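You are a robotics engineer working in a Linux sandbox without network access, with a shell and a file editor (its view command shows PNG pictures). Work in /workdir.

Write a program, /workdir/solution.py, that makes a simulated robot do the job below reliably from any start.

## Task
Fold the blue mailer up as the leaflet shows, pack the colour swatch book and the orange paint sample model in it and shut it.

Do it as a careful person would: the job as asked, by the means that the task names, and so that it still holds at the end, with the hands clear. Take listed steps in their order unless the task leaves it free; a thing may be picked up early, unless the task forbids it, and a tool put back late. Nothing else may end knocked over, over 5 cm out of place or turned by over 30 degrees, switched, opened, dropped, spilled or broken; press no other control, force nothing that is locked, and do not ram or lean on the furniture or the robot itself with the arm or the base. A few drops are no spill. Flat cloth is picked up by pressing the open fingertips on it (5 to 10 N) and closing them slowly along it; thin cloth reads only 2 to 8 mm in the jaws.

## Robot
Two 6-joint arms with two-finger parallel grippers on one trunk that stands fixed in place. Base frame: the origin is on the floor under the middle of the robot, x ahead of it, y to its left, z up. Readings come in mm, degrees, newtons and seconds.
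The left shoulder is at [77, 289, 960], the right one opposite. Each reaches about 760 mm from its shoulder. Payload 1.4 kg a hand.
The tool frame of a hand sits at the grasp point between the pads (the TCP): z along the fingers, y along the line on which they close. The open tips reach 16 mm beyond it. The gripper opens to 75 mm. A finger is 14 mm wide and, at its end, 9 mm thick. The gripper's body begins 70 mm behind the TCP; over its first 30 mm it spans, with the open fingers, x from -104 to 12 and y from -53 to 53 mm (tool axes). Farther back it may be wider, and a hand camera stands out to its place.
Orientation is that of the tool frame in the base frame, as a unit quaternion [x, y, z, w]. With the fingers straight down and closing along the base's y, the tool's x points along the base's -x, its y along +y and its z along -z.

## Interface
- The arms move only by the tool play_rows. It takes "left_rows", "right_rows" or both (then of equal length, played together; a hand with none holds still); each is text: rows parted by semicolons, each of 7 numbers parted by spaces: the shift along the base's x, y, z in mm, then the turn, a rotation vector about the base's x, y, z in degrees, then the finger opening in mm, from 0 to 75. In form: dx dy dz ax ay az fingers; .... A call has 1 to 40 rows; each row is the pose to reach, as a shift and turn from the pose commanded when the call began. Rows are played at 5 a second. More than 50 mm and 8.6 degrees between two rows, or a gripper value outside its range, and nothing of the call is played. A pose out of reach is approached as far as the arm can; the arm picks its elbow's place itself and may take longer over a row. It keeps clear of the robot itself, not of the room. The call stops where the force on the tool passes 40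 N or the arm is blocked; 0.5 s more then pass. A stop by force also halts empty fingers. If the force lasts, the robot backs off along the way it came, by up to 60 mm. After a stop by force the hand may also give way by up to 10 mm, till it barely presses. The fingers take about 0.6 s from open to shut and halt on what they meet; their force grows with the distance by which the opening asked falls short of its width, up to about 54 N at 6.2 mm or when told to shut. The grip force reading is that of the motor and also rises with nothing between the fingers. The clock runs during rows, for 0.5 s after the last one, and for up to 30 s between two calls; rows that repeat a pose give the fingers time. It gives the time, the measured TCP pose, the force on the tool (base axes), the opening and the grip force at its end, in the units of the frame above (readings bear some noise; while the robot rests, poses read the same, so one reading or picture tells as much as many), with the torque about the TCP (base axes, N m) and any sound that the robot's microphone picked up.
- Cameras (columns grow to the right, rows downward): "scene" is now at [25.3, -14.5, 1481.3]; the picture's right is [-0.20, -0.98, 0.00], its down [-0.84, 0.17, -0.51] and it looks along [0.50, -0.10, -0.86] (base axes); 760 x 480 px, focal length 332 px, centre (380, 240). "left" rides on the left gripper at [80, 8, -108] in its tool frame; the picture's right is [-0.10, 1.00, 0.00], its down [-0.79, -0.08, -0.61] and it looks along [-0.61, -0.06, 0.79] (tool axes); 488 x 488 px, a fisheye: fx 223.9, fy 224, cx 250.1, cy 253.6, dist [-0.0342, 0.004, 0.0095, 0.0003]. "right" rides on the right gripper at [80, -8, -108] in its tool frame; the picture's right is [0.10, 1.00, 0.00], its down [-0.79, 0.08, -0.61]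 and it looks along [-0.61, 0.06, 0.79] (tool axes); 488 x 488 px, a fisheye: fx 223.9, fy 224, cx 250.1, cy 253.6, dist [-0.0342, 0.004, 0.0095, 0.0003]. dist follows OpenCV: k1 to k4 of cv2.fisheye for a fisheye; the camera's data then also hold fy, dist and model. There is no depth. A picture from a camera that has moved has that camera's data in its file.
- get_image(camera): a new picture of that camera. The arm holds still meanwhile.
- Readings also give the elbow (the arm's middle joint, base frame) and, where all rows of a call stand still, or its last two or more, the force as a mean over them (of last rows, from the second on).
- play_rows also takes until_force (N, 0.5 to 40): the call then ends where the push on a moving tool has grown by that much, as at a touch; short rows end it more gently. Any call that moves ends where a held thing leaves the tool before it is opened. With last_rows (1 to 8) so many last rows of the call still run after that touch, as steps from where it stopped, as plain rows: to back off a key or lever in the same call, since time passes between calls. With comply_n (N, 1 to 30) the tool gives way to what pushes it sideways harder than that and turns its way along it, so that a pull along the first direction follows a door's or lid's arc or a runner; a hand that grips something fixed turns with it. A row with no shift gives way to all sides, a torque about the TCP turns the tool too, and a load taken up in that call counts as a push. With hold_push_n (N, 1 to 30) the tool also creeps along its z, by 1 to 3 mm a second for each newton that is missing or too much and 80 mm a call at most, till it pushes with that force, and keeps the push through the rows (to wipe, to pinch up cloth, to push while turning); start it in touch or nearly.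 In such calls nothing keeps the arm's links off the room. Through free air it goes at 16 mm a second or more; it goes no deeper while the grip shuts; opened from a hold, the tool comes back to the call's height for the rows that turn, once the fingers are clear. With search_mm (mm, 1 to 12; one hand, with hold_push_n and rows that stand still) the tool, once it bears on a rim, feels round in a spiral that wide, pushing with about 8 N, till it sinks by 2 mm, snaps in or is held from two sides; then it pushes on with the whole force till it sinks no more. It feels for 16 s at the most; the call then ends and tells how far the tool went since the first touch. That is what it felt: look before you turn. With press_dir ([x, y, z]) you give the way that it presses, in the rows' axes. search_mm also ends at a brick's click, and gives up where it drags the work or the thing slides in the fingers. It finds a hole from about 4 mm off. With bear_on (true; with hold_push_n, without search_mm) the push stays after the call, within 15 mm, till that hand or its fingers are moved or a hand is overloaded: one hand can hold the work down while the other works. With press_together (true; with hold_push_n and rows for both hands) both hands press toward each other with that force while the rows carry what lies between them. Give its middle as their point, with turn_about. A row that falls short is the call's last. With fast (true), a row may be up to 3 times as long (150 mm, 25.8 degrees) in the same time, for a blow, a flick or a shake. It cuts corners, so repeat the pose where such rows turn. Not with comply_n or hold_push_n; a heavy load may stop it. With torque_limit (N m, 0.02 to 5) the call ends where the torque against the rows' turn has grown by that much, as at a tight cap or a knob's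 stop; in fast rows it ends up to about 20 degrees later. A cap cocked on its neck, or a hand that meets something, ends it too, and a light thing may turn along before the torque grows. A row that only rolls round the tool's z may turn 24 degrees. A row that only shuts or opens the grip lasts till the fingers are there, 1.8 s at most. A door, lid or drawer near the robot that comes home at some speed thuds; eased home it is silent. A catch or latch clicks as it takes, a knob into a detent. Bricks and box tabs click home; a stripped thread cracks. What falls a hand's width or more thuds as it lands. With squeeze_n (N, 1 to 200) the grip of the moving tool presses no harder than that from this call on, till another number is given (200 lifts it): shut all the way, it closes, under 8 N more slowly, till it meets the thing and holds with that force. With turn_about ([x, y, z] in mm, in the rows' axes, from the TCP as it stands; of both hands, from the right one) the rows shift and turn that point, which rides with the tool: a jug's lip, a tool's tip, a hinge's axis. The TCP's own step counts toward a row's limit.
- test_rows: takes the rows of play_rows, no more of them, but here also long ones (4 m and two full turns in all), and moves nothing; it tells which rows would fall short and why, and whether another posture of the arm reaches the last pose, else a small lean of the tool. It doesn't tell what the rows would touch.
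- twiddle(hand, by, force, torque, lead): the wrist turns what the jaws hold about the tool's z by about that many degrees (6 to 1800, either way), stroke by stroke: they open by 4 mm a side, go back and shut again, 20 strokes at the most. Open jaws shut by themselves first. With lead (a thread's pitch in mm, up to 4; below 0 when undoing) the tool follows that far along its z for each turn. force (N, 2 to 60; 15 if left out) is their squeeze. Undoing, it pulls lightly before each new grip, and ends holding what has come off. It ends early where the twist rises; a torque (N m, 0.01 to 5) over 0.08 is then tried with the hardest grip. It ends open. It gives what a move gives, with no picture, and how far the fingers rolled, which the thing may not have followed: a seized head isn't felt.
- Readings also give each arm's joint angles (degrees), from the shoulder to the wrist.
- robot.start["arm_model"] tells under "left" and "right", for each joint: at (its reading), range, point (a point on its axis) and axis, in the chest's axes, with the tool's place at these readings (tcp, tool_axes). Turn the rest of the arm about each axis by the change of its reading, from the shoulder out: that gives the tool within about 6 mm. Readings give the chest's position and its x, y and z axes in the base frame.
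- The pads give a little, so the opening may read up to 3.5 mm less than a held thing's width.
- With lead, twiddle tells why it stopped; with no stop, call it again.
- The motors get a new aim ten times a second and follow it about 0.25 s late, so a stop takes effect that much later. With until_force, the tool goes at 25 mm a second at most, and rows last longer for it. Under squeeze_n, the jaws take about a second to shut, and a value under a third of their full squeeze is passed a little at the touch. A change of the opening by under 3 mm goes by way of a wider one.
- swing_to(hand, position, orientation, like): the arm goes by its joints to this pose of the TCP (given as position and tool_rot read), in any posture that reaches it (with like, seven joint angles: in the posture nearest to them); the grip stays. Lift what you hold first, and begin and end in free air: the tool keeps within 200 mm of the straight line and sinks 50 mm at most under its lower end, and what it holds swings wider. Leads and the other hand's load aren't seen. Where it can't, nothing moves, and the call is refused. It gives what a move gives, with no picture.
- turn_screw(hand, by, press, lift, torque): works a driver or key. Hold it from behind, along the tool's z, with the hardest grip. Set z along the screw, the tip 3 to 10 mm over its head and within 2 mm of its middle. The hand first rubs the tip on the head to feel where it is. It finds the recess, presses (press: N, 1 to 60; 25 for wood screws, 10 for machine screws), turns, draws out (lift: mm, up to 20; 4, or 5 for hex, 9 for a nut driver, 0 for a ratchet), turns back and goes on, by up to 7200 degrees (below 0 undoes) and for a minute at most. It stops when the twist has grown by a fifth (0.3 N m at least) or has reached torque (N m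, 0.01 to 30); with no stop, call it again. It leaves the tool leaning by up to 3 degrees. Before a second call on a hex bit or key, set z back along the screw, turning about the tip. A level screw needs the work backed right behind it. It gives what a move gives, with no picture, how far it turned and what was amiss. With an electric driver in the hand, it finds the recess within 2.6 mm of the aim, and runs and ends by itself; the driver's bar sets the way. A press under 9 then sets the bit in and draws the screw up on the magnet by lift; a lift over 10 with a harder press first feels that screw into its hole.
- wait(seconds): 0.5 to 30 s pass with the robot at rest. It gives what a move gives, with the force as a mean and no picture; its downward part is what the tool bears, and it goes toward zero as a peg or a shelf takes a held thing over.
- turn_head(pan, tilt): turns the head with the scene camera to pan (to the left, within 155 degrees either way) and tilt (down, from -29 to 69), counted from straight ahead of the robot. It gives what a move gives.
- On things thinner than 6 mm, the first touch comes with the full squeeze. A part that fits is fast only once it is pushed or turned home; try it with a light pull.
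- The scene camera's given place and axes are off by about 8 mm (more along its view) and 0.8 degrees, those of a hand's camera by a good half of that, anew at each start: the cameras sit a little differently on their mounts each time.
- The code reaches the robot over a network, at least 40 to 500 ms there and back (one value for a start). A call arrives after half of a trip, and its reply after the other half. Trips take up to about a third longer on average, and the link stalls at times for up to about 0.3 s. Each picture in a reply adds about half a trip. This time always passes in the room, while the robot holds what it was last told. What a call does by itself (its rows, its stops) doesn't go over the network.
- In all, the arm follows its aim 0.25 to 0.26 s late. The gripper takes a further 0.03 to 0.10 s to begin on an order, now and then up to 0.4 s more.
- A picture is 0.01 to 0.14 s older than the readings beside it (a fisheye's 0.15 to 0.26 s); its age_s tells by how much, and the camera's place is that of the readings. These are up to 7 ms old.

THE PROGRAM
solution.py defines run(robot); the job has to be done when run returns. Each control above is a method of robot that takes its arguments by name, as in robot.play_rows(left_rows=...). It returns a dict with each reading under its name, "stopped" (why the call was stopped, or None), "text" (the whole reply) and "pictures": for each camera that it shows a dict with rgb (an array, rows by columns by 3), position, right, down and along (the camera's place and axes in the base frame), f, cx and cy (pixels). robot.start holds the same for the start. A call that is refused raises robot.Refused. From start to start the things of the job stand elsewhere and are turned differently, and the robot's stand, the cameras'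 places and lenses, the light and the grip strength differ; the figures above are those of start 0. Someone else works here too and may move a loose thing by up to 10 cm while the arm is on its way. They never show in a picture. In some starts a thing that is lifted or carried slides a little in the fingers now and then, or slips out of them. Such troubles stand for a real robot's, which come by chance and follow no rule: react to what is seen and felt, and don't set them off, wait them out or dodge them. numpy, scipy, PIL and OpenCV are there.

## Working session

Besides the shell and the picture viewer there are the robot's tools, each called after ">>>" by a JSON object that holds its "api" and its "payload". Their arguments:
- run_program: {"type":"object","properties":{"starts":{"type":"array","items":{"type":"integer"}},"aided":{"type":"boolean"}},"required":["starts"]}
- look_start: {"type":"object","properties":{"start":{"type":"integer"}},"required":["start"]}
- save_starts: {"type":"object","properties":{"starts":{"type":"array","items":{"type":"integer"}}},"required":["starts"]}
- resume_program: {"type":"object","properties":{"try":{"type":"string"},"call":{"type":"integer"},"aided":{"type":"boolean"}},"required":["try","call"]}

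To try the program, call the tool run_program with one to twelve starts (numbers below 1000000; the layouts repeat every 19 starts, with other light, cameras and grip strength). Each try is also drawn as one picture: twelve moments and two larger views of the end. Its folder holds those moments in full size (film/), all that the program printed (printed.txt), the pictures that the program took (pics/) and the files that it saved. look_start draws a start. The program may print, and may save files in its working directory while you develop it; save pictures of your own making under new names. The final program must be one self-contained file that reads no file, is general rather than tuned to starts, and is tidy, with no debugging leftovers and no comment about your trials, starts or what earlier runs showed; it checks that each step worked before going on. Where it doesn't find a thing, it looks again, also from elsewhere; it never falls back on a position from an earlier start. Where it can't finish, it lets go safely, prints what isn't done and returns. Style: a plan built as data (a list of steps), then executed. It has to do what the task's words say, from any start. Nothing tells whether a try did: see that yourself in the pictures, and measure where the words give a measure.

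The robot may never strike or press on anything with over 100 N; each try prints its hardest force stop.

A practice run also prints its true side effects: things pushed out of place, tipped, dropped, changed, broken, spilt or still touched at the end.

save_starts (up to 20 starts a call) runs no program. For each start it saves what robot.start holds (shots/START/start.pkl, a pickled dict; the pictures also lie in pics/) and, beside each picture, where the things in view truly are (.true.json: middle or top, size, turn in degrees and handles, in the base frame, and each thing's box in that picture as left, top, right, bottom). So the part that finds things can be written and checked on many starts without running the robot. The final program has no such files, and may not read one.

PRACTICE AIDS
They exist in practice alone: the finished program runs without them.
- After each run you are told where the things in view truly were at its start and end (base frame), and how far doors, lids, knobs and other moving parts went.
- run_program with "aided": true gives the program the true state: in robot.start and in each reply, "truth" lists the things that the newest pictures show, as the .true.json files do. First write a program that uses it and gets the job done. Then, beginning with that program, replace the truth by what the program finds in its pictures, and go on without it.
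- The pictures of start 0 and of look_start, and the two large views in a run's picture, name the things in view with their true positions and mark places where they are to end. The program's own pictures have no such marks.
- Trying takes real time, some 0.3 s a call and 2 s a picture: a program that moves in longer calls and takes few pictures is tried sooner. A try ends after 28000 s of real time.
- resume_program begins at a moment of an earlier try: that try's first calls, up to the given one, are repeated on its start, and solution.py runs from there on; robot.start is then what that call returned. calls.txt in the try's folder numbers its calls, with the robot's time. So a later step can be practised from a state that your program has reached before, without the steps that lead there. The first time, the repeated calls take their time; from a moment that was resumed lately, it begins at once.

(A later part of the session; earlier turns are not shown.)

```bash
cd /workdir; cat job.py
```

```text
from ways import *

# ---------------------------------------------------------------- the job

ITEMS = {'book': vec(115, 36, 16), 'model': vec(100, 42, 19)}


class Job(Rig):
    def __init__(self, robot):
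        super().__init__(robot)
        self.hinge = self.radius = self.angle = self.rise = None
        self.done = set()

    def look(self, camera):
        self.track()
        share = self.belief.fit(self.view(camera))
        self.anchor()
        return share

    def note(self, tag, hand=None):
        pass

    def expect(self, name, angle, spread):
        self.belief.assume(Belief.CREASE[name], angle, spread)

    def crease(self, name):
        return self.belief.angles[name]

    def back_off(self):
        """Lets go and takes both hands away."""
        holder, self.holder = self.holder, None
        hands = sorted(HANDS, key=lambda hand: hand == holder)
        for hand in hands:
            here = self.read(hand)
            if here.tip[2] < TABLE + 170 or hand == holder:
                here = here._replace(gap=30 if hand == holder else min(75, here.gap + 14 * (here.gap > 1)))
                with suppress(Trouble):
                    self.play(hand, [here] * 3, squeeze_n=200)
                with suppress(Trouble):
                    self.play(hand, [here._replace(tip=here.tip + 15 * Z - 70 * here.axes[:, 2])])
        for hand in hands * 2:
            with suppress(Trouble):
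                self.park(hand)
        self.belief.doubt(Belief.PLACE, vec(10, 10, 5))

    # ------------------------------------------------------------ choosing where to work

    def grips(self):
        """The pinches by which the mailer can be carried as it is now."""
        front, back, lid = (self.crease(name) for name in ('front', 'back', 'lid'))
        grips = [Grip(self.holder, self.hinge, self.angle, self.radius)] if self.holder else []
        for hand in HANDS:
            if lid < 55:
                grips += [Grip(hand, hinge, max(front, SCOOP), WALL_GRIP) for hinge in wall_need(hand, 0).options]
            if back > 38:
                grips += [Grip(hand, hinge, lid, LID_GRIP) for hinge in lid_hinges(hand, back, self.crease(hand + ' wing') < 20)]
        return grips

    def room(self, needs):
        return min((need.rooms(self.belief.place[None]).max() for need in needs), default=99)

    def settle(self, hold, *needs, deep=True):
        """Brings the mailer to where these needs are met, and has it held as asked or not at all."""
        for _ in range(5):
            self.track()
            grips, held = self.grips(), 0 if self.holder else None
            shallow = bool(deep and hold and self.holder and self.radius > GRIP[self.hinge.name] + 1)
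            if hold and (hold.hand, hold.options[0].name) == (self.holder, self.hinge.name) and not shallow and \
                    self.room([hold._replace(options=[self.hinge]), *needs]) > 10:
                return
            route, room = plan_move(self.belief.place, grips, held, hold, needs, self.crowding, shallow)
            self.note('station %s %.0f %s' % (route[-1][1], room, [k for k, _ in itertools.groupby(n for n, _ in route)]))
            if room < -4:
                raise Trouble('there is no place at which the hands reach the work')
            carried = [place for _, place in itertools.takewhile(lambda stop: stop[0] == held, route)]
            if len(carried) > 1:
                self.park(OTHER[self.holder])
                self.carry(carried)
            route = route[len(carried):]
            if route and self.holder:
                self.let_go()
                route = route[1:]
            if not route:
                return
            grip = grips[route[0][0]]
            self.park(OTHER[grip.hand])
            self.pinch(grip.hand, grip.hinge, grip.radius, SCOOP if grip.hinge.name == 'front' else -90)
        raise Trouble('the mailer does not come to its place')

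    # ------------------------------------------------------------ holding the mailer by a panel

    def lift_edge(self, hand, hinge, touch):
        """Breaks the crease of a flat panel, so that its edge stays a little off the table."""
        def pose(lean, gap, press=0):
            return straddle(hinge, 8, lean, gap, press)

        start = pose(-2, 75)
        self.travel(hand, start.but(55 * Z))
        self.look(hand)
        self.go(hand, start.but(22 * Z))
        self.ease(hand, start.but(12 * Z))
        for _ in range(3 * touch):
            misses = self.touch_down(hand, start)
            self.note('touch %s' % np.round(misses, 1), hand)
            self.go(hand, start.but(9 * Z), steady=True)
            if np.abs(misses).max() < 4:
                break
        self.ease(hand, start.but(6 * Z), start.but(3 * Z))
        self.go(hand, start.but(press=2), *[pose(-4.5, 75, 20)] * 2, steady=True, shift=10)

        def squeezing(lean, width):
            way = pose(lean, width, 20)
            return way._replace(at=way.tip, pad=0, gap=0)

        self.go(hand, *[squeezing(-4.5, hinge.width + 8)] * 3, steady=True, squeeze_n=12)
        width = self.opening(hand)
        self.note('squeezed %.1f' % self.reading[hand + '_finger_force'], hand)
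        if width > hinge.width - 4:
            ways = [squeezing(lean, width) for lean in steps(-3, 40, 5)]
            ways = ways[:5] + [way for way in ways[5:] if reach_room(hand, self.belief.place[None], [way])[0] > 2]
            with suppress(Trouble):
                self.go(hand, *ways, *ways[-1:] * 6, steady=True)
            self.note('lift %.1f' % self.reading[hand + '_finger_force'], hand)
            lean = np.arcsin(self.where(hand).axes[:, 2] @ hinge.out) / RAD
            self.go(hand, pose(lean, 75, 8), pose(.6 * lean, 75, 4), pose(.3 * lean, 75), pose(0, 75).but(45 * Z), turn=5, squeeze_n=200)
            self.expect(hinge.name, 20, 8)
        else:
            self.go(hand, squeezing(0, width).but(press=0), squeezing(0, width).but(20 * Z, press=0), start.but(45 * Z), squeeze_n=200)
        self.belief.doubt(Belief.PLACE, vec(6, 6, 3))

    def scoop(self, hand, hinge):
        """Pinches a panel whose edge is a little off the table."""
        self.travel(hand, hinge.way(hinge.width + 14, 30, SCOOP, 40, pad=-1))
        self.look(hand)
        rest = min(self.crease(hinge.name), SCOOP)
        over = np.clip((hinge.width * sin(rest) - 6 - hinge.corner) / sin(SCOOP) + hinge.corner, 6, 24)

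        def lower_finger(angle, gap=None):
            gap = over * np.tan((SCOOP - angle) * RAD) + CARD if gap is None else gap
            return hinge.way(hinge.width * cos(angle) - over * cos(SCOOP), hinge.width * sin(angle) - over * sin(SCOOP) - 1,
                             SCOOP, gap, pad=-1)

        start = lower_finger(rest, 40)
        self.go(hand, start.but(26 * hinge.out + 12 * Z))
        self.ease(hand, start.but(24 * hinge.out + 4 * Z), start.but(14 * hinge.out + Z), start)
        self.note('scoop %.0f' % over, hand)
        self.go(hand, lower_finger(rest, lower_finger(rest).gap + 8), *map(lower_finger, np.linspace(rest, SCOOP, 5)),
                *[lower_finger(SCOOP, 0)] * 3, steady=True, shift=15)
        self.grasped(hand, hinge, SCOOP, hinge.width - over)

    def pinch(self, hand, hinge, radius, least=-90):
        """Pinches a panel that stands up."""
        depth = hinge.depth(radius)
        self.travel(hand, hinge.at(self.belief.angles).grip(max(self.crease(hinge.name), least), radius, 44).but(back=depth + 26))
        self.look(hand)
        hinge, angle = hinge.at(self.belief.angles), max(self.crease(hinge.name), least)
        self.go(hand, hinge.grip(angle, radius, 40).but(back=depth + 10), hinge.grip(angle, radius, 30),
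                *[hinge.grip(angle, radius)] * 3)
        self.grasped(hand, hinge, angle, radius)

    def take(self, hand, hinge):
        """Pinches a panel next to the table, flat or raised."""
        for attempt in range(4):
            if self.crease(hinge.name) > 42:
                return self.pinch(hand, hinge, hinge.width - 36, SCOOP)
            if self.crease(hinge.name) > (23, 23, 17, 11)[attempt]:
                return self.scoop(hand, hinge)
            self.lift_edge(hand, hinge, self.crease(hinge.name) < 4)
            self.look(hand)
        raise Trouble(f'the {hinge.name} panel stays flat')

    def grasped(self, hand, hinge, angle, radius):
        self.note('pinch', hand)
        if self.opening(hand) < .8:
            raise Trouble(f'the {hand} hand missed the {hinge.name} panel')
        self.holder, self.hinge, self.radius, self.angle, self.rise = hand, hinge, radius, angle, 0
        self.held_way = hinge.grip(angle, radius)
        self.anchor()
        self.held_error *= (*hinge.line[:2], 0)  # the pinch draws the card into line with the fingers

    def swing_lid(self, back, lid=0, press=0, rise=0):
        """Turns the back wall, and the lid on it, by the pinch on the lid."""
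        course = steps(vec(self.hinge.angles['back'], self.angle, self.rise), vec(back, lid, rise), 6, 6, 20)
        way = by_lid(self.hinge, back, lid)
        self.go(self.holder, *[by_lid(self.hinge, b, a, min(press, 4)).but(up * Z) for b, a, up in course],
                *[way.but(rise * Z, press=press)] * 2)
        self.hinge, self.angle, self.rise, self.held_way = self.hinge.at({'back': back}), lid, rise, way
        self.expect('back', back, 4)
        self.expect('lid', lid, 4)

    def bend(self, angle, press=0, rise=0):
        """Turns the held panel about its crease."""
        way = self.hinge.grip(angle, self.radius)
        course = steps(vec(self.angle, self.rise), vec(angle, rise), 6, 20)
        self.go(self.holder, *[self.hinge.grip(a, self.radius, 0, min(press, 4)).but(up * Z) for a, up in course],
                *[way.but(rise * Z, press=press)] * 2)
        self.angle, self.rise, self.held_way = angle, rise, way
        self.expect(self.hinge.name, angle, 3)

    def carry(self, places):
        places = vec(*places[:1] * 2, *places, *places[-1:] * 2)
        places[:, 2] = np.unwrap(places[:, 2], period=360)
        places = (places[:-2] + places[1:-1] + places[2:]) / 3 - places[0] + self.held_place()
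        poses = [place_frame(place, self.belief.mean[Belief.HEIGHT]) for place in places]
        self.play(self.holder, [self.aim(self.holder, self.held_way.but(4 * Z), pose) for pose in poses] +
                  [self.aim(self.holder, self.held_way, poses[-1])] * 2)
        self.track()
        self.belief.doubt(Belief.PLACE, vec(4, 4, 2))

    def let_go(self, angle=None):
        hand, hinge, radius, angle = self.holder, self.hinge, self.radius, angle or self.angle
        self.bend(angle)
        self.track()
        self.holder = None
        self.go(hand, *[hinge.grip(angle, radius, gap) for gap in (8, 22, 30, 30)],
                hinge.grip(angle, radius, 30).but(back=hinge.depth(radius) + 24))
        self.expect(hinge.name, angle, 8)
        self.belief.doubt(Belief.PLACE, vec(3, 3, 1.5))
        return hand

    # ------------------------------------------------------------ the folds

    def fold_front(self):
        hand = max(HANDS, key=lambda h: front_need(h).rooms(self.belief.place[None]).max())
        self.take(hand, front_need(hand).best(self.belief.place))
        self.bend(80)
        self.settle(wall_need(hand, 70, 110, FRONT_FOLD + 3), deep=False)
        self.bend(FRONT_FOLD, 5)
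        self.wait(8)
        self.note('over', hand)
        self.bend(80)

    def fold_back(self, hand=LEFT):
        """Raises the back wall with one hand, while the other one keeps the base down."""
        def pose(angle):
            return under_flap(toward, angle).on(side)

        side, needs = OTHER[hand], back_needs(hand)
        self.settle(*needs)
        hinge, toward = (need.best(self.belief.place) for need in needs[1:3])
        outward = -SIGN[side] * X
        self.travel(side, pose(0).but(65 * outward + 35 * Z))
        self.look(side)
        self.bend(45, rise=100)
        self.go(side, pose(0).but(50 * outward + 12 * Z), pose(0).but(8 * Z))
        self.ease(side, pose(0))
        self.let_go(WALL_LOW)
        self.travel(hand, presser(hinge).but(65 * Z))
        self.go(hand, presser(hinge).but(20 * Z))
        self.go(hand, presser(hinge, 4), presser(hinge, HOLD), presser(hinge, HOLD), shift=12)
        self.note('press', hand)
        with suppress(Trouble):
            for angle in steps(10, BACK_RAISE, 12):
                self.ease(side, pose(angle))
        self.wait(5)
        self.note('back held', side)
        self.go(side, *map(pose, steps(angle - 8, 35, 10)), pose(35).but(70 * outward))
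        self.go(hand, presser(hinge, 3), presser(hinge).but(65 * Z))
        self.expect('back', 50, 8)
        self.belief.doubt(Belief.PLACE, vec(5, 5, 3))
        self.look(side)

    def set_back(self, hand=RIGHT):
        """Bends the back wall far over, so that it stays up."""
        self.settle(lid_need(hand, (60, 0), (80, 0)))
        self.swing_lid(80)
        self.settle(lid_need(hand, (80, 0), (115, 0), (BACK_FOLD, -5)))
        self.swing_lid(BACK_FOLD, -5, 4)
        self.wait(9)
        self.note('back over', hand)
        self.swing_lid(80)

    def lean_back(self, side, low=0, **options):
        """Holds the lid and its wings out of the way of the hand that works at a side."""
        firm = self.crease(OTHER[side] + ' outer') > 80
        if self.hinge.name == 'front':
            return self.bend(88 if firm or not low else low, **options)
        self.swing_lid(*((87, -14) if firm else (WALL_LOW, 0)), **options)

    def fold_ear(self, side, end):
        def pose(angle, out=0, up=0):
            return behind_ear(end, self.crease(end), angle).but(vec(-out, 0, up)).on(side)

        self.settle(*side_needs(side))
        self.lean_back(side, press=LID_HOLD)
        self.travel(side, pose(-15, 45, 20))
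        self.look(side)
        start = max(self.crease(f'{side} {end} ear') - 25, -15)
        self.go(side, pose(start, 25), pose(start))
        self.ease(side, *map(pose, steps(start + 5, EAR_FOLD, 16)))
        self.wait(7)
        self.note('ear held', side)
        self.ease(side, pose(EAR_FOLD - 25), pose(EAR_FOLD - 55), keep=.5)
        self.go(side, *map(pose, steps(EAR_FOLD - 55, 45, 15)), pose(45, 25, 10), pose(45, 50, 30))
        self.expect(f'{side} {end} ear', 80, 10)
        self.look(side)

    def square_front(self, side):
        """Pushes the front wall upright, so that it comes to rest as steep as it can."""
        self.settle(*side_needs(side))
        self.lean_back(side, press=LID_HOLD)
        if self.hinge.name == 'front':
            start = self.crease('back') - 9
            self.travel(side, behind_back(start).but(-55 * X).on(side))
            self.go(side, behind_back(start).on(side))
            self.ease(side, *[behind_back(angle).on(side) for angle in steps(start, 94, 8)])
            self.wait(6)
            self.note('back pushed', side)
            self.go(side, behind_back(72).on(side), behind_back(72).but(-55 * X).on(side), shift=8)
            return self.expect('back', 80, 3)
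        start = self.crease('front') - 18
        self.travel(side, before_front(start).but(back=45).on(side))
        self.go(side, before_front(start).on(side))
        self.ease(side, *[before_front(angle).on(side) for angle in steps(start, 95, 10)])
        self.wait(4)
        self.note('front pushed', side)
        self.go(side, before_front(start).on(side), before_front(start).but(back=45).on(side), shift=6)
        self.expect('front', 81, 3)

    def fold_side(self, side):
        def beside(x, z):
            return at_side(x, z, 48, forward=0).on(side)

        self.settle(*side_needs(side))
        self.travel(side, beside(-240, 35))
        self.look(side)
        self.lean_back(side, 70, rise=65)
        self.go(side, beside(-235, 18), beside(-188, 18))
        self.lean_back(side, 76, press=LID_HOLD)
        self.ease(side, *[under_side(a).on(side) for a in steps(15, 65, 11)])
        self.note('side 65', side)
        self.swing_lid(90, -7, LID_HOLD) if self.hinge.name == 'lid' else self.bend(89, HOLD)
        self.ease(side, *[under_side(a).on(side) for a in steps(65, 90, 13)])
        self.ease(side, *[rolling(a).on(side) for a in steps(0, 90, 16)])
        for name, angle, spread in (('outer', 88, 4), ('top', 80, 12), ('inner', 10, 8)):
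            self.expect(f'{side} {name}', angle, spread)
        self.look(side)
        self.note('roll 90', side)
        for start, angle in ((85, 135), (135, 160), (160, 178)):
            self.ease(side, *[rolling(a).on(side) for a in steps(start, angle, 13)])
            self.note(f'roll {angle}', side)
        self.go(side, *[at_side(-85, 19, 0, gap).on(side) for gap in (8, 0, 0, 0)])
        self.note('squeeze', side)
        self.go(side, *[at_side(-85, z, 0, 30).on(side) for z in (19, 19, 19, 90)])
        for name, angle in (('outer', 90), ('top', 80), ('inner', 100)):
            self.expect(f'{side} {name}', angle, 6)
        self.note('let go', side)
        closing = side_needs(side)[2].best(self.belief.place)
        self.travel(side, on_wall(closing, 100).on(side))
        self.look(side)
        self.ease(side, *[on_wall(closing, z).on(side) for z in (80, 71)])
        for press in (5, 16):
            self.go(side, *[on_wall(closing, 65, press).on(side)] * 3, steady=True)
            self.note('press %d' % press, side)
        self.go(side, on_wall(closing, 65, 3).on(side), on_wall(closing, 110).on(side))
        self.expect('back', 88, 3)
        self.look(side)

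    def pack(self, name):
        size, (middle, yaw) = ITEMS[name], self.find_item(name)
        rest = vec(0, -3, CARD / 2 + 4 + (ITEMS['book'][2] if name == 'model' else 0))
        options = list(itertools.product((-30, -15, 0, 15, 30), (1, -1)))
        world = place_frame(np.zeros(3), 0)

        def room(hand, option, turn):
            pick = item_grip(option, middle + (4 - size[2] / 2 - TABLE) * Z, yaw + turn)
            return min(reach_room(hand, np.zeros((1, 3)), [pick, pick.but(90 * Z)])[0], 20 - abs(option[0]) / 5), \
                Need(hand, lambda _: [item_grip(option, rest + up * Z, 0) for up in (0, 90)])

        choices = [(hand, option, turn) for hand in HANDS for option in options for turn in (0, 180) if room(hand, option, turn)[0] > 5]

        def merit(choice):
            first, need = room(*choice)
            return min(first, need.rooms(self.belief.place[None]).max())

        hand, option, turn = max(choices, key=merit)
        self.settle(None, room(hand, option, turn)[1])
        self.park(OTHER[hand])
        self.travel(hand, item_grip(option, middle + 70 * Z, yaw + turn, 75), world)
        middle, seen = self.find_item(name, hand)
        pick = item_grip(option, middle + (4 - size[2] / 2) * Z, seen + 180 * round((yaw + turn - seen) / 180), 70)
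        self.play(hand, [self.aim(hand, way, world) for way in (pick.but(25 * Z), pick, pick)], shift=20)
        self.play(hand, [self.aim(hand, pick.but(gap=0), world)] * 4, squeeze_n=20)
        self.play(hand, [self.aim(hand, pick.but(90 * Z, gap=0), world)])
        self.note('picked', hand)
        self.travel(hand, item_grip(option, rest + 85 * Z, 0))
        self.look(hand)
        self.ease(hand, item_grip(option, rest + 70 * Z, 0))
        self.go(hand, item_grip(option, rest + 2 * Z, 0), item_grip(option, rest + 2 * Z, 0), steady=True, shift=20)
        self.note('set', hand)
        self.go(hand, *[item_grip(option, rest + up * Z, 0, size[1] + 10) for up in (2, 2, 2, 100)], steady=True, squeeze_n=200)
        self.park(hand)

    def fold_wing(self, side):
        def pose(angle, out=0):
            return behind_wing(self.belief.angles, angle).but(-out * X).on(side)

        hand, needs = OTHER[side], wing_needs(side, self.belief.angles, 62 * (side == LEFT))
        self.look('scene')
        self.settle(*needs, *tuck_needs(RIGHT) * (side == LEFT))
        self.swing_lid(88, 0, 6)
        self.travel(side, pose(-20, 45))
        self.look(side)
        start = max(self.crease(f'{side} wing') - 30, -20)
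        self.go(side, pose(start, 25), pose(start))
        self.ease(side, *map(pose, steps(start + 5, WING_FOLD, 16)))
        self.wait(7)
        self.note('wing held', side)
        self.ease(side, pose(WING_FOLD - 25), pose(WING_FOLD - 55), keep=.5)
        self.go(side, *map(pose, steps(WING_FOLD - 55, 55, 15)), pose(55, 60))
        self.expect(f'{side} wing', 92, 10)
        self.look(side)

    def fold_flap(self, hand=RIGHT):
        other = OTHER[hand]
        self.park(other)
        self.bend(62, 5)
        self.wait(4)
        self.note('lid 62', hand)
        self.let_go(40)
        self.park(hand)
        back, lid = self.crease('back'), self.crease('lid')
        self.travel(other, on_lid(back, lid - 10).but(back=45).on(other))
        self.look(other)
        back, lid = self.crease('back'), self.crease('lid')
        self.note('lid rest', other)
        self.go(other, on_lid(back, lid - 10).on(other))
        self.ease(other, *[on_lid(back, a).on(other) for a in steps(lid, 88, 10)])
        self.go(other, *[on_lid(back, 88).but(press=10).on(other)] * 2)
        self.expect('lid', 88, 4)
        self.note('lid down', other)
        self.travel(hand, on_flap(back, 88, -10, across=30).but(back=40).on(hand))
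        self.look(hand)
        self.ease(hand, *[on_flap(back, np.interp(a, [40, 78], [88, 81]), a, across=30).on(hand) for a in steps(-15, 78, 13)])
        self.wait(5)
        self.note('flap held', hand)
        self.go(hand, on_flap(back, 84, 55, across=30).on(hand), on_flap(back, 88, 25, across=30).but(-75 * X, 25).on(hand))
        self.go(other, *[on_lid(back, a).on(other) for a in steps(88, 40, 12)], on_lid(back, 40).but(back=50).on(other))
        self.expect('lid', 53, 10)
        self.expect('flap', 46, 10)
        self.belief.doubt(Belief.PLACE, vec(5, 5, 3))
        self.look(other)

    def tuck(self, hand=RIGHT, most=116):
        other = OTHER[hand]
        option = tuck_needs(hand)[0].best(self.belief.place)
        self.travel(other, backstop(option).but(12 * Y, 80).on(other))
        self.look(other)
        self.go(other, backstop(option).but(12 * Y + 12 * Z).on(other))
        self.ease(other, backstop(option).but(5 * Y + 5 * Z).on(other), backstop(option).but(3 * Z).on(other))
        self.go(other, *[backstop(option, 12).on(other)] * 3, steady=True)
        self.note('backstop', other)
        back, lid, flap = (self.crease(name) for name in ('back', 'lid', 'flap'))
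        self.travel(hand, on_flap(back, lid, flap - 15).but(back=30).on(hand))
        self.look(hand)
        back, lid, flap = (self.crease(name) for name in ('back', 'lid', 'flap'))
        self.go(hand, on_flap(back, lid, flap - 8).on(hand))
        for a in steps(flap - 5, most, 11):
            self.ease(hand, on_flap(np.interp(a, [flap, 90], [back, 90]), np.interp(a, [flap, 90], [lid, 50]), a).on(hand))
            self.note('tuck %.0f' % a, hand)
        for a in (55, 59, 63):
            self.ease(hand, on_flap(90, a, 114, 37).on(hand))
            self.note('down %.0f' % a, hand)
        self.go(hand, on_flap(90, 63, 100, 30).on(hand), on_flap(90, 63, 80, 10).but(25 * Z).on(hand))
        self.note('in', hand)
        self.go(other, backstop(option, 2).on(other), backstop(option).but(10 * Y, 100).on(other))
        self.park(other)
        self.expect('lid', 62, 10)
        self.expect('flap', 105, 12)
        self.look('scene')

    def shut(self, hand=RIGHT):
        back, lid = self.crease('back'), self.crease('lid')
        self.travel(hand, on_lid(back, lid - 5, 80, 0).but(back=30).on(hand))
        self.look(hand)
        self.ease(hand, *[on_lid(90, a, 80, 0).on(hand) for a in steps(lid - 5, 90, 7)])
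        self.go(hand, *[on_lid(90, 91, 80, 0).but(press=8).on(hand)] * 2)
        self.note('shut', hand)
        self.wait(15)
        self.go(hand, on_lid(90, 90, 80, 0).on(hand), on_lid(90, 60, 80, 0).but(back=40).on(hand))
        self.park(hand)
        self.expect('lid', 85, 8)
        self.expect('flap', 88, 10)
        self.look('scene')
```

```bash
cd /workdir; cat eye.py; cat dry.py; cat tr.py; cat lg; cat mont.py
```

```text
from geo import *

# ---------------------------------------------------------------- pictures


class View:
    """A picture with its lens. A camera is a frame with x to the right, y down and z along the view."""

    def __init__(self, name, picture):
        self.name = name
        self.given = frame(np.c_[picture['right'], picture['down'], picture['along']], picture['position'])
        self.focal, self.centre = vec(picture['f'], picture.get('fy', picture['f'])), vec(picture['cx'], picture['cy'])
        self.dist = picture.get('dist')
        rgb = picture['rgb'].astype(np.float32)
        light = rgb.sum(2)
        table = (light > np.percentile(light, 70)) & (abs(rgb[..., 2] - rgb[..., 0]) < .1 * light)
        self.rgb = rgb / np.median(rgb[table] if table.sum() > 1000 else rgb[light > np.percentile(light, 70)], 0)
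        self.light, self.blue = self.rgb.mean(2), self.rgb[..., 2] - self.rgb[..., 0]

    def project(self, camera, points):
        local = out_of(camera, points)
        if self.dist is None:
            return self.centre + self.focal * local[..., :2] / np.maximum(local[..., 2:], 1)
        radius = np.hypot(local[..., 0], local[..., 1]) + 1e-9
        angle = np.arctan2(radius, local[..., 2])
        return self.centre + self.focal * local[..., :2] * (angle * self.stretch(angle) / radius)[..., None]

    def stretch(self, angle):
        return np.polyval([*self.dist[::-1], 1], angle ** 2)

    def rays(self, camera, pixels):
        flat = (pixels - self.centre) / self.focal
        if self.dist is None:
            return unit(np.c_[flat, np.ones(len(flat))]) @ camera[:3, :3].T
        angle = bent = np.linalg.norm(flat, axis=1)
        for _ in range(8):
            angle = bent / self.stretch(np.minimum(angle, 1.4))
        return np.c_[unit(flat) * np.sin(angle)[:, None], np.cos(angle)] @ camera[:3, :3].T

    def on_plane(self, camera, pixels, height):
        rays = self.rays(camera, pixels)
        return camera[:3, 3] + rays * ((height - camera[2, 3]) / np.minimum(rays[:, 2], -1e-3))[:, None]

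    def holds(self, pixels, border=4):
        return ((pixels > border) & (pixels < vec(*self.light.shape[::-1]) - 1 - border)).all(-1)


def sample(image, pixels):
    return map_coordinates(image, [pixels[..., 1], pixels[..., 0]], order=1)


def nudged(camera, change):
    return camera @ frame(spin(change[3:]), change[:3])


def peak_offset(before, peak, after):
    return np.clip(.5 * (before - after) / np.minimum(before - 2 * peak + after, -1e-6), -.5, .5)


def find_mount(view, nominal, gap):
    """Where a hand's camera truly sits on its gripper, from the outline of the fingers in its picture."""
    points, directions = [], []
    for side in (1, -1):
        corners = vec((-44.9, 0, -56), (-6.6, 0, 0), (6.9, 0, 0), (6.9, 2.52, 0), (6.9, 7.28, -27.2), (6.9, 20.2, -58.3))
        corners = (corners + gap / 2 * Y) * (1, side, 1)
        for a, b, count in zip(corners, corners[1:], (14, 3, 1, 10, 12)):
            points += [a + (b - a) * share for share in (np.arange(count) + .7) / (count + .4)]
            directions += [side * unit(b - a)] * count
    points, directions, change = np.array(points), np.array(directions), np.zeros(6)
    for reach in (16, 10, 5, 3, 2):
        pixels = view.project(nudged(nominal, change), points)
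        along = view.project(nudged(nominal, change), points + .3 * directions) - pixels
        normal = unit(np.c_[along[:, 1], -along[:, 0]])
        offsets = np.arange(-reach - 2, reach + 2.01, .5)
        light = sample(view.light, pixels[:, None] + offsets[:, None] * normal[:, None]) + .04
        dark = np.median(sample(view.light, pixels - 3 * normal)) + .04
        rise = light[:, 6:-2] + light[:, 5:-3] - light[:, 3:-5] - light[:, 2:-6]
        rise *= (light[:, :-8] < 1.7 * dark) & (light[:, 8:] > 1.35 * light[:, :-8])
        rows, best = np.arange(len(points)), rise[:, 1:-1].argmax(1) + 1
        found = rise[rows, best] > .4 * dark
        shift = offsets[4:-4][best] + .5 * peak_offset(*(rise[rows, best + k] for k in (-1, 0, 1)))
        edge = pixels + normal * shift[:, None]

        def misfit(x):
            return np.r_[2 * ((view.project(nudged(nominal, x), points) - edge) * normal).sum(1)[found],
                         x[:3] / 4, x[3:] / .46]

        change = least_squares(misfit, change, loss='soft_l1', f_scale=max(1, reach / 4)).x
    return change, (abs(misfit(change)[:-6]) < 1.5).sum() / len(points)


# ---------------------------------------------------------------- the mailer's edges in a picture

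def rim_table():
    """Points along the outlines: panel, place, outward normal and the panel across a crease (or -1)."""
    rows = []
    for index, panel in enumerate(PANELS.values()):
        a, b = panel.outline, np.roll(panel.outline, -1, 0)
        sense = np.sign(np.sum(a[:, 0] * b[:, 1] - a[:, 1] * b[:, 0]))
        for start, edge in zip(a, b - a):
            length = np.linalg.norm(edge)
            normal = sense * vec(edge[1], -edge[0]) / length
            for run in np.linspace(3, length - 3, int(length / 4)) if length > 8 else ():
                point = start + edge * run / length
                across = [k for k, other in enumerate(PANELS.values())
                          if k != index and inside((point + normal)[None], other.outline)[0]]
                rows.append([index, *point, *normal, (across + [-1])[0]])
    return np.array(rows)


def carried_by(name):
    return [] if name == 'base' else carried_by(PANELS[name].parent) + [name]


RIM = rim_table()
MOVES_WITH = np.array([[crease in carried_by(name) for crease in CREASES] for name in PANELS])


def ray_hits(origin, rays, frames):
    """The distance along each ray to each panel."""
    hits = []
    for matrix, panel in zip(frames, PANELS.values()):
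        start, local = out_of(matrix, origin), rays @ matrix[:3, :3]
        run = -start[2] / np.where(abs(local[:, 2]) < 1e-9, 1e-9, local[:, 2])
        hits.append(np.where((run > 0) & inside(start[:2] + local[:, :2] * run[:, None], panel.outline), run, np.inf))
    return np.array(hits)


class Edges(NamedTuple):
    panel: np.ndarray
    point: np.ndarray
    outward: np.ndarray
    along: np.ndarray
    plain: np.ndarray  # whether something other than blue card lies beyond the edge


def visible_edges(camera, frames):
    panel, across, eye = RIM[:, 0].astype(int), RIM[:, 5].astype(int), camera[:3, 3]
    matrix = frames[panel]
    normal, outward = matrix[:, :3, 2], np.einsum('nij,nj->ni', matrix[:, :3, :2], RIM[:, 3:5])
    point = np.einsum('nij,nj->ni', matrix[:, :3, :2], RIM[:, 1:3]) + matrix[:, :3, 3]
    sight = unit(eye - point)
    facing = (sight * normal).sum(1)
    point = point + CARD / 2 * normal * np.sign(facing)[:, None]
    bent = (frames[across][:, :3, 2] * normal).sum(1) < .9
    shown = np.flatnonzero((abs(facing) > .12) & ((across < 0) | bent) & (sight @ camera[:3, 2] < -.3))

    def behind(targets):
        hits = ray_hits(eye, unit(targets - eye), frames)
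        hits[panel[shown], np.arange(len(shown))] = np.inf
        return hits.min(0) - np.linalg.norm(point[shown] - eye, axis=1)

    shown = shown[behind(point[shown] - 2 * outward[shown]) > -3]
    depth = behind(point[shown] + 3 * outward[shown] / np.maximum(abs(facing[shown]), .4)[:, None])
    cut = (across[shown] < 0) & ((sight * outward).sum(1)[shown] > .25)
    keep = depth > np.where(across[shown] < 0, 8, -6)
    plain, shown = (np.isinf(depth) | cut)[keep], shown[keep]
    return Edges(panel[shown], point[shown], outward[shown], np.cross(normal, outward)[shown], plain)


def trace_edges(view, camera, edges, reach):
    """Looks across each edge: its normal in the picture, how far off it is, whether it's found or at least in view."""
    pixels = view.project(camera, edges.point)
    along = unit(view.project(camera, edges.point + .5 * edges.along) - pixels)
    normal = np.c_[along[:, 1], -along[:, 0]]
    normal *= np.sign((normal * (view.project(camera, edges.point + .5 * edges.outward) - pixels)).sum(1))[:, None]
    offsets = np.arange(-reach - 3, reach + 3.01, .5)
    grid = pixels[:, None, None] + offsets[:, None, None] * normal[:, None, None] + \
        vec(-2, 0, 2)[:, None] * along[:, None, None]
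    blue, light = sample(view.blue, grid).mean(2), sample(view.light, grid).mean(2)
    card = blue > .3 * (light + .05)
    dark = (blue < .2 * (light + .05)) & (light < .33)
    fall = (blue[:, 4:-8] + blue[:, 5:-7] - blue[:, 7:-5] - blue[:, 8:-4]) / 2
    fall /= np.maximum(blue[:, 2:-10], blue[:, 10:-2]) + .04
    fall = np.where(edges.plain[:, None], fall * ~dark[:, 12:], 2.5 * abs(fall) * (card[:, 12:] & card[:, 8:-4]))
    fall *= card[:, :-12] & card[:, 2:-10]
    offsets, rows, last = offsets[6:-6], np.arange(len(pixels)), fall.shape[1] - 2
    best = np.clip((np.minimum(fall, .6) + .1 * fall - .15 * abs(offsets) / reach).argmax(1), 1, last)
    for _ in range(3):
        best = np.clip(best - 1 + np.argmax([fall[rows, best + k] for k in (-1, 0, 1)], 0), 1, last)
    before, peak, after = (fall[rows, best + k] for k in (-1, 0, 1))
    middle = dark.shape[1] // 2
    in_view = view.holds(pixels) & ~dark[:, middle - 6:middle + 7].any(1)
    found = (peak > .22) & (peak >= before) & (peak >= after)
    return normal, offsets[best] + .5 * peak_offset(before, peak, after), found, in_view


# ---------------------------------------------------------------- what is believed

class Belief:
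    """A Kalman filter over the mailer's place and creases and the errors of the scene camera and the arms."""
    PLACE, HEIGHT, SCENE = [0, 1, 3], 2, np.arange(21, 27)
    CREASE = {name: 4 + k for k, name in enumerate(CREASES)}
    JOINTS = {LEFT: np.arange(27, 33), RIGHT: np.arange(33, 39)}
    POSTURE = {LEFT: np.arange(39, 45), RIGHT: np.arange(45, 51)}  # the part that holds near one posture only
    POSTURE_SPREAD = vec(.35, .35, .4, .5, .45, .45)

    def __init__(self, table_height):
        self.mean, self.cov, self.mount, self.nominal = np.zeros(51), np.eye(51), {}, {}
        self.assume(self.HEIGHT, table_height + CARD / 2, 1)
        self.assume(self.SCENE, 0, vec(6, 6, 10, .8, .8, .8))
        for hand in HANDS:
            self.assume(self.JOINTS[hand], 0, vec(1, 1.5, 1.5, 2.5, 2.5, 2.5))
            self.assume(self.POSTURE[hand], 0, self.POSTURE_SPREAD)

    def assume(self, index, value, spread):
        self.mean[index] = value
        self.cov[index, :] = 0
        self.cov[:, index] = 0
        self.cov[index, index] = np.square(spread)

    def doubt(self, index, spread):
        self.cov[index, index] += np.square(spread)

    def observe(self, rows, misses, spread):
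        gain = self.cov @ rows.T @ np.linalg.inv(rows @ self.cov @ rows.T + spread ** 2 * np.eye(len(rows)))
        self.mean, self.cov = self.mean + gain @ misses, self.cov - gain @ rows @ self.cov

    @property
    def place(self):
        return self.mean[self.PLACE]

    @property
    def pose(self):
        return frame(spin(Z * self.mean[3]), self.mean[:3])

    @property
    def angles(self):
        return dict(zip(CREASES, self.mean[4:21]))

    def frames(self):
        return {name: self.pose @ matrix for name, matrix in panel_frames(self.angles).items()}

    def offsets(self, hand):
        return self.mean[self.JOINTS[hand]] + self.mean[self.POSTURE[hand]]

    def camera(self, view):
        """The true frame of a picture's camera, and its shift and turn for a change of each belief."""
        motion = np.zeros((6, len(self.mean)))
        if view.name not in HANDS:
            camera = nudged(view.given, self.mean[self.SCENE])
            motion[:, self.SCENE] = np.kron(np.eye(2), camera[:3, :3])
            return camera, motion
        hand, read = view.name, view.given @ np.linalg.inv(self.nominal[view.name])
        q = solve_joints(hand, read[:3, 3], read[:3, :3])[0] + self.offsets(hand)
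        motion[:, self.JOINTS[hand]] = motion[:, self.POSTURE[hand]] = jacobian(hand, q, self.mount[hand][:3, 3])
        tip, axes = hand_pose(hand, q)
        return frame(axes, tip) @ self.mount[hand], motion

    def measure(self, view, reach):
        """The visible edges, how they shift in the picture with each belief, and what the picture shows of them."""
        (camera, motion), frames = self.camera(view), self.frames()
        edges = visible_edges(camera, np.array(list(frames.values())))
        normal, miss, found, in_view = trace_edges(view, camera, edges, reach)
        pixels = view.project(camera, edges.point)
        slope = np.stack([((view.project(camera, edges.point + .1 * v) - pixels) * normal).sum(1) * 10
                          for v in np.eye(3)], 1)
        rows = -np.c_[slope, np.cross(edges.point - camera[:3, 3], slope) * RAD] @ motion
        rows[:, :3], rows[:, 3] = slope, np.cross(edges.point - self.mean[:3], slope)[:, 2] * RAD
        for k, name in enumerate(CREASES):
            axis = frames[name][:3, :3] @ np.cross(PANELS[name].outward, Z)
            lever = edges.point - into(frames[name], PANELS[name].crease)
            rows[:, 4 + k] = np.cross(lever, slope) @ axis * RAD * MOVES_WITH[edges.panel, k]
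        return edges, rows, miss, found, in_view

    def fit(self, view, reaches=(24, 16, 10, 6, 4, 3, 2.5)):
        """Takes in a picture. Gives the share of the plain edges in view that lie where they are now believed to."""
        if view.name in HANDS:
            self.assume(self.POSTURE[view.name], 0, self.POSTURE_SPREAD)
        prior, information = self.mean.copy(), np.linalg.inv(self.cov)
        for reach in reaches:
            edges, rows, miss, found, in_view = self.measure(view, reach if view.name in HANDS else .6 * reach + .5)
            change = np.zeros(len(prior))
            for scale in reach / vec(1, 2, 3, 4, 4):
                weight = found * np.where(edges.plain, 1, .4) / (1 + ((miss - rows @ change) / scale) ** 2)
                weight /= max(1.5, reach / 2) ** 2
                total = information + rows.T * weight @ rows
                change = np.linalg.solve(total, rows.T * weight @ miss + information @ (prior - self.mean))
            self.mean = self.mean + change
        self.cov = np.linalg.inv(total)
        telling = in_view & edges.plain
        return (found & telling & (abs(miss) < 1.5)).sum() / max(telling.sum(), 20)
"""offline kinematic dry run: python3 dry.py START..."""
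import sys,os,pickle,json,traceback
from geo import *
import solution
class Fake:
    dry=True
    class Refused(Exception): pass
    def __init__(s,st):
        S=pickle.load(open(f'shots/{st%19}/start.pkl','rb')); T={}
        for c in ['scene','left','right']:
            for t in json.load(open(f'shots/{st%19}/pics/000_{c}.true.json'))['things']: T[t['name']]=t
        s.start=dict(S,truth=list(T.values())); s.r=dict(S); s.n=0; s.bad={}
    def set(s,h,p,R,g):
        q,m=solve_joints(h,p+16*R[:,2],R); w=[t.name+':%d'%t.lineno for t in traceback.extract_stack() if t.filename.endswith(('job.py','ways.py','solution.py'))][-1]
        if m<3 and m<s.bad.get(w,[9])[0]: s.bad[w]=(round(float(m)),h,np.round(q))
        s.r[h+'_position']=list(p); s.r[h+'_tool_rot']=Rotation.from_matrix(R).as_quat(); s.r[h+'_opening']=max(g,2)
    def play_rows(s,**k):
        s.n+=1
        for h in HANDS:
            if h+'_rows' in k:
                h0=h
                p,R=np.array(s.r[h+'_position']),Rotation.from_quat(s.r[h+'_tool_rot']).as_matrix(); rows=[np.array(r.split(),float) for r in k[h+'_rows'].split(';')]; last=np.zeros(7)
                for v in rows:
                    assert np.linalg.norm(v[:3]-last[:3])<=50 and np.linalg.norm(rotvec(spin(v[3:6])@spin(last[3:6]).T))<=8.6,(v,last); last=v
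                    s.set(h,p+v[:3],spin(v[3:6])@R,v[6])
        if k.get('squeeze_n',200)<16: s.r[h0+'_opening']=69
        s.r['t']+=len(rows)*.2+.8; return dict(s.r)
    def wait(s,seconds): s.r['t']+=seconds; return dict(s.r)
    def __getattr__(s,n): return lambda **k:dict(s.r)
for st in sys.argv[1:]:
    os.environ['ST']=st; f=Fake(int(st))
    try: solution.run(f)
    except Exception as e: print('FAILED',repr(e),[f'{t.name}:{t.lineno}' for t in traceback.extract_tb(e.__traceback__)[2:]])
    for k,v in list(f.bad.items())[:8]: print('  ',k,*v)
    print(st,'dry',f.n,'calls',round(f.r['t']),'s')
"""tr.py RUN a b names: truth angles per look"""
import pickle,sys
from dev import TRUE,SHORT
L=pickle.load(open(f'runs/{sys.argv[1]}/log.pkl','rb')); inv={v:k for k,v in SHORT.items()}
for i in range(int(sys.argv[2])-1,min(int(sys.argv[3]),len(L))):
    c,k,r=L[i]; T={t['name'].replace('blue mailer ',''):t for t in r.get('truth') or []}
    print(i+1,c[:4],(list(k) or ' ')[0][0],' '.join(f"{n}={T[TRUE[inv[n]]]['now']:.0f}" for n in sys.argv[4:] if TRUE[inv[n]] in T),end=' | ')
#!/bin/bash
# lg N [from] : logs of the last N runs
for r in $(ls -d /workdir/runs/* | tail -${1:-1}); do echo $r; cut -c1-190 $r/log.txt | sed 's/want \[[^]]*\]//; s/  */ /g' | tail -n +${2:-1}; done; date +%H:%M
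import sys,glob,cv2,numpy as np,os
# usage: mont.py run cols scale pattern...
run=sorted(glob.glob('/workdir/runs/*'))[-1] if sys.argv[1]=='-' else glob.glob('/workdir/runs/'+sys.argv[1]+'*')[0]
cols=int(sys.argv[2]); sc=float(sys.argv[3]); fs=[]
crop=os.environ.get('CROP')
for p in sys.argv[4:]: fs+=sorted(glob.glob(run+'/'+(p if '/' in p else 'pics/'+p)+'.png'))
ims=[]
for f in fs:
    im=cv2.imread(f); im=(255*np.clip(im/np.percentile(im,97),0,1)**.75).astype(np.uint8)
    if crop and im.shape[1]!=488: a=list(map(int,crop.split(','))); im=im[a[1]:a[3],a[0]:a[2]]; im=cv2.resize(im,None,fx=488/im.shape[0],fy=488/im.shape[0],interpolation=cv2.INTER_CUBIC)
    im=cv2.resize(im,None,fx=sc,fy=sc,interpolation=cv2.INTER_CUBIC if sc>1 else cv2.INTER_AREA); cv2.putText(im,os.path.basename(f)[:-4],(4,16),0,.55,(0,255,255),2); ims.append(im)
H=max(i.shape[0] for i in ims);W=max(i.shape[1] for i in ims); rows=-(-len(ims)//cols)
o=np.zeros((rows*H,cols*W,3),np.uint8)
for k,i in enumerate(ims): o[k//cols*H:k//cols*H+i.shape[0],k%cols*W:k%cols*W+i.shape[1]]=i
cv2.imwrite('/workdir/v/m.png',o); print(run,len(fs),o.shape)
```

```bash
cd /workdir; ls runs | tr '\n' ' '; ls runs/030_start61 runs/030_start61/film; ls runs/030_start61/pics | tail -20; ls v; cat runs/030_start61/log.txt | tail -22; cat runs/030_start*/log.txt | grep -n -E "roll|side|press|squeeze " | tail -40
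```

```text
002_start16 003_start16 004_start16 005_start5 006_start5 007_start6 008_start6 009_start6 010_start6 011_start6 012_start27 012_start43 012_start6 013_start27 013_start46 013_start5 014_start27 014_start5 015_start27 016_start2 016_start27 016_start46 017_start4 017_start5 018_start5 019_start4 020_start4 021_start4 022_start10 022_start23 022_start4 022_start42 022_start6 023_start23 023_start4 024_start4 025_start4 026_start19 026_start25 026_start37 026_start61 027_start19 027_start25 027_start37 027_start61 028_start19 028_start25 028_start37 028_start61 029_start19 029_start24 029_start29 029_start61 030_start19 030_start24 030_start29 030_start61 runs/030_start61:
calls.txt
film
film.png
log.pkl
log.txt
looks.pkl
pics
printed.txt
solution.py

runs/030_start61/film:
00_0s.png
01_19s.png
02_45s.png
03_71s.png
04_107s.png
05_139s.png
06_184s.png
07_215s.png
08_244s.png
09_288s.png
10_342s.png
11_374s.png
149_left.json
149_left.png
166_left.json
166_left.png
167_scene.json
167_scene.png
178_scene.json
178_scene.png
182_left.json
182_left.png
201_left.json
201_left.png
218_left.json
218_left.png
224_left.json
224_left.png
225_scene.json
225_scene.png
226_scene.json
226_scene.png
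leaf.png
m.png
m0.png
m1.png
m2.png
m3.png
top.png
98 pinch r[54 112 142] F[0 0 1] op2 err[-0 0 y-0] | 
114 ear held l[-58 35 27] F[-1 -1 1] op0 err[1 -8 y1] z9 t9 | lid=11 lbe=147
118 look left 0.38 [ 0.2 -7.1  1.9]
119 == left back ear err[-0 -0 y0] z9 t10 | lbe=87
122 look left 0.28 [-2.1  1.7 -7. ]
134 ear held l[-57 -30 33] F[-1 1 -0] op0 err[0 -3 y0] | F=75 B=57 lfe=140
139 == left front ear err[0 0 y0] z1 t1 | lfe=83
147 front pushed l[-63 -54 47] F[-0 -1 1] op0 err[-1 1 y-0] z10 t10 | F=91 B=66 lid=14
149 == square err[-1 1 y-0] z10 t10 | F=88
161 side 65 l[-136 -9 89] F[-1 2 0] op0 err[7 -7 y1] z3 t3 | B=60 lo=60 lt=7 li=7
171 roll 90 l[-73 -4 69] F[-0 -2 2] op57 err[0 -0 y0] | B=75 lid=8 lfe=89 lbe=92 lo=87 lt=74 li=20
175 roll 135 l[-71 -10 32] F[0 -2 2] op43 err[0 0 y0] | lbe=89 lt=66 li=74
178 roll 160 l[-80 -8 24] F[-0 -1 5] op22 err[-0 1 y0] | lt=56 li=108
182 roll 178 l[-84 -8 21] F[1 1 5] op11 err[-1 0 y0] | lo=90 lt=53 li=123
183 squeeze l[-85 -8 22] F[0 -0 -0] op8 err[-1 0 y0] | lt=56
184 let go l[-85 -11 84] F[-0 1 -1] op30 err[-2 2 y1] | B=79 lid=3 lfe=83 lo=52 lt=39 li=71
189 press 5 l[-85 -5 67] F[0 -1 7] op0 err[-0 -0 y-1] | li=77
190 press 16 l[-83 -7 65] F[0 -1 16] op0 err[-0 -0 y-1] | 
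193 LEFT SIDE err[0 -0 y0] | F=85 B=79 lid=3 lfe=83 lbe=87 lo=51 lt=39 li=71 rfe=-11
FAILED Trouble('no lock') ['whole:22']
193 END err[0 -0 y0] | F=85 B=79 lid=3 lfe=83 lbe=87 lo=51 lt=39 li=71 rfe=-11
t 370.0
13:59 press l[-25 -22 -3] F[1 1 13] op0 err[-1 0 y2] | F=73 B=10 lid=7
28:151 side 65 l[-129 -8 92] F[-1 2 1] op0 err[4 -1 y1] z2 t2 | F=81 B=76 lo=58 lt=9 li=8
30:161 roll 90 l[-79 2 64] F[-2 -3 3] op56 err[-0 -0 y-0] | F=90 lfe=89 lbe=96 lo=89 lt=75 li=24
31:165 roll 135 l[-71 -10 33] F[3 1 2] op43 err[-0 -0 y-0] | lbe=93 lt=68 li=70
32:168 roll 160 l[-80 -10 24] F[-1 -2 4] op22 err[-0 0 y-0] | lbe=90 lt=61 li=102
33:172 roll 178 l[-85 -11 22] F[1 -0 4] op10 err[-1 -2 y0] | lt=55 li=122
34:173 squeeze l[-86 -10 22] F[1 -1 2] op8 err[-1 -2 y0] | 
36:TROUBLE left side left hand out of reach, approached as far as the arm can: ro ['fold_side:349', 'travel:185']
56:64 press l[-26 -17 1] F[0 -0 13] op0 err[-1 1 y1] | F=75 B=10 lid=8 lfe=-8
85:59 press l[-26 -19 1] F[0 -0 13] op0 err[-1 0 y1] | F=76 B=11 lid=8 lfe=-7
101:169 side 65 l[-134 -13 87] F[-4 1 2] op0 err[2 2 y-0] z4 t4 | F=82 B=76 lo=61 lt=7 li=6
102:179 roll 90 l[-68 -11 65] F[-2 -2 2] op56 err[-0 -0 y0] | F=88 lfe=89 lbe=94 lo=89 lt=70 li=26
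103:183 roll 135 l[-71 -7 37] F[0 -2 2] op42 err[-0 -0 y0] | lbe=89 li=65
104:185 roll 160 l[-79 -7 28] F[-0 -1 7] op22 err[0 -0 y0] | lbe=92 lt=63 li=99
105:188 roll 178 l[-84 -7 22] F[-1 -1 8] op10 err[0 -0 y0] | lt=55 li=122
106:189 squeeze l[-84 -6 22] F[1 -0 1] op8 err[0 -0 y0] | lt=58
108:TROUBLE left side left hand out of reach, approached as far as the arm can: ro ['fold_side:349', 'travel:185']
124:59 press l[-28 -21 1] F[1 -0 15] op0 err[-1 2 y1] z2 t2 | F=74 B=11 lid=8 lfe=-8
143:161 side 65 l[-136 -9 89] F[-1 2 0] op0 err[7 -7 y1] z3 t3 | B=60 lo=60 lt=7 li=7
144:171 roll 90 l[-73 -4 69] F[-0 -2 2] op57 err[0 -0 y0] | B=75 lid=8 lfe=89 lbe=92 lo=87 lt=74 li=20
145:175 roll 135 l[-71 -10 32] F[0 -2 2] op43 err[0 0 y0] | lbe=89 lt=66 li=74
146:178 roll 160 l[-80 -8 24] F[-0 -1 5] op22 err[-0 1 y0] | lt=56 li=108
147:182 roll 178 l[-84 -8 21] F[1 1 5] op11 err[-1 0 y0] | lo=90 lt=53 li=123
148:183 squeeze l[-85 -8 22] F[0 -0 -0] op8 err[-1 0 y0] | lt=56
150:189 press 5 l[-85 -5 67] F[0 -1 7] op0 err[-0 -0 y-1] | li=77
151:190 press 16 l[-83 -7 65] F[0 -1 16] op0 err[-0 -0 y-1] | 
```

View /workdir/start0/pics/000_scene.png

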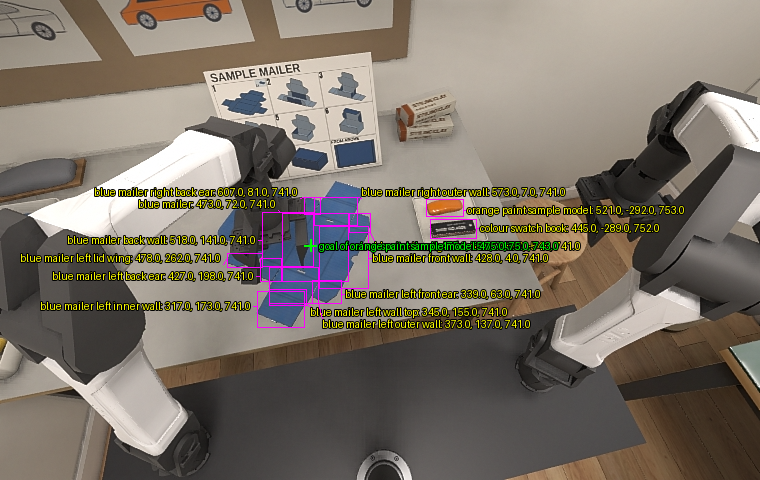

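```bash
cd /workdir; python3 - <<'E'
import pickle,json
L=pickle.load(open('runs/030_start61/log.pkl','rb'))
T={}
for c,k,r in L:
    for t in r.get('truth') or []: T[t['name']]=t
for n,t in T.items():
    if 'mailer' in n and ('left' in n or n=='blue mailer' or 'flap' in n or 'lid' in n): print(json.dumps(t)[:420])
E
python3 mont.py 030_start61 3 0.9 149_left 166_left 182_left 201_left 218_left 224_left
```

```text
{"name": "blue mailer", "centre": [428.0, 12.0, 742.0], "size": [176.0, 103.0, 3.0], "yaw": -98.0, "tilt": 0, "foot_top_z": [740.0, 743.0]}
{"name": "blue mailer left inner wall", "centre": [442.0, 110.0, 805.0], "handles": [[439.0, 89.0, 813.0]], "moves": "turns", "axis": [0.99, -0.15, 0.0], "pivot": [447.0, 138.0, 796.0], "now": 70.8, "shut_open": [90.0, 0.0]}
{"name": "blue mailer left wall top", "centre": [447.0, 138.0, 792.0], "moves": "turns", "axis": [0.99, -0.15, 0.0], "pivot": [447.0, 138.0, 789.0], "now": 39.2, "shut_open": [90.0, 0.0]}
{"name": "blue mailer left front ear", "centre": [409.0, 104.0, 772.0], "handles": [[427.0, 104.0, 770.0]], "moves": "turns", "axis": [0.09, -0.01, -1.0], "pivot": [387.0, 104.0, 773.0], "now": 82.7, "shut_open": [90.0, 0.0]}
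{"name": "blue mailer left outer wall", "centre": [444.0, 119.0, 765.0], "moves": "turns", "axis": [0.99, -0.15, 0.0], "pivot": [441.0, 100.0, 742.0], "now": 50.8, "shut_open": [90.0, 0.0]}
{"name": "blue mailer left back ear", "centre": [475.0, 92.0, 774.0], "handles": [[458.0, 96.0, 774.0]], "moves": "turns", "axis": [0.18, -0.03, 0.98], "pivot": [497.0, 88.0, 772.0], "now": 87.1, "shut_open": [90.0, 0.0]}
{"name": "blue mailer left lid wing", "centre": [511.0, 100.0, 851.0], "handles": [[515.0, 122.0, 861.0]], "moves": "turns", "axis": [0.13, -0.02, 0.99], "pivot": [508.0, 78.0, 849.0], "now": 0.5, "shut_open": [90.0, 0.0]}
{"name": "blue mailer lid", "centre": [496.0, 2.0, 851.0], "moves": "turns", "axis": [-0.15, -0.99, 0.0], "pivot": [490.0, 3.0, 801.0], "now": 3.2, "shut_open": [90.0, 0.0]}
{"name": "blue mailer right lid wing", "centre": [482.0, -96.0, 851.0], "handles": [[480.0, -118.0, 861.0]], "moves": "turns", "axis": [-0.13, 0.02, -0.99], "pivot": [485.0, -74.0, 849.0], "now": -0.6, "shut_open": [90.0, 0.0]}
{"name": "blue mailer tuck flap", "centre": [506.0, 1.0, 927.0], "handles": [[508.0, 0.0, 946.0]], "moves": "turns", "axis": [-0.15, -0.99, 0.0], "pivot": [503.0, 1.0, 900.0], "now": 0.7, "shut_open": [90.0, 0.0]}
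/workdir/runs/030_start61 6 (878, 1317, 3)
```

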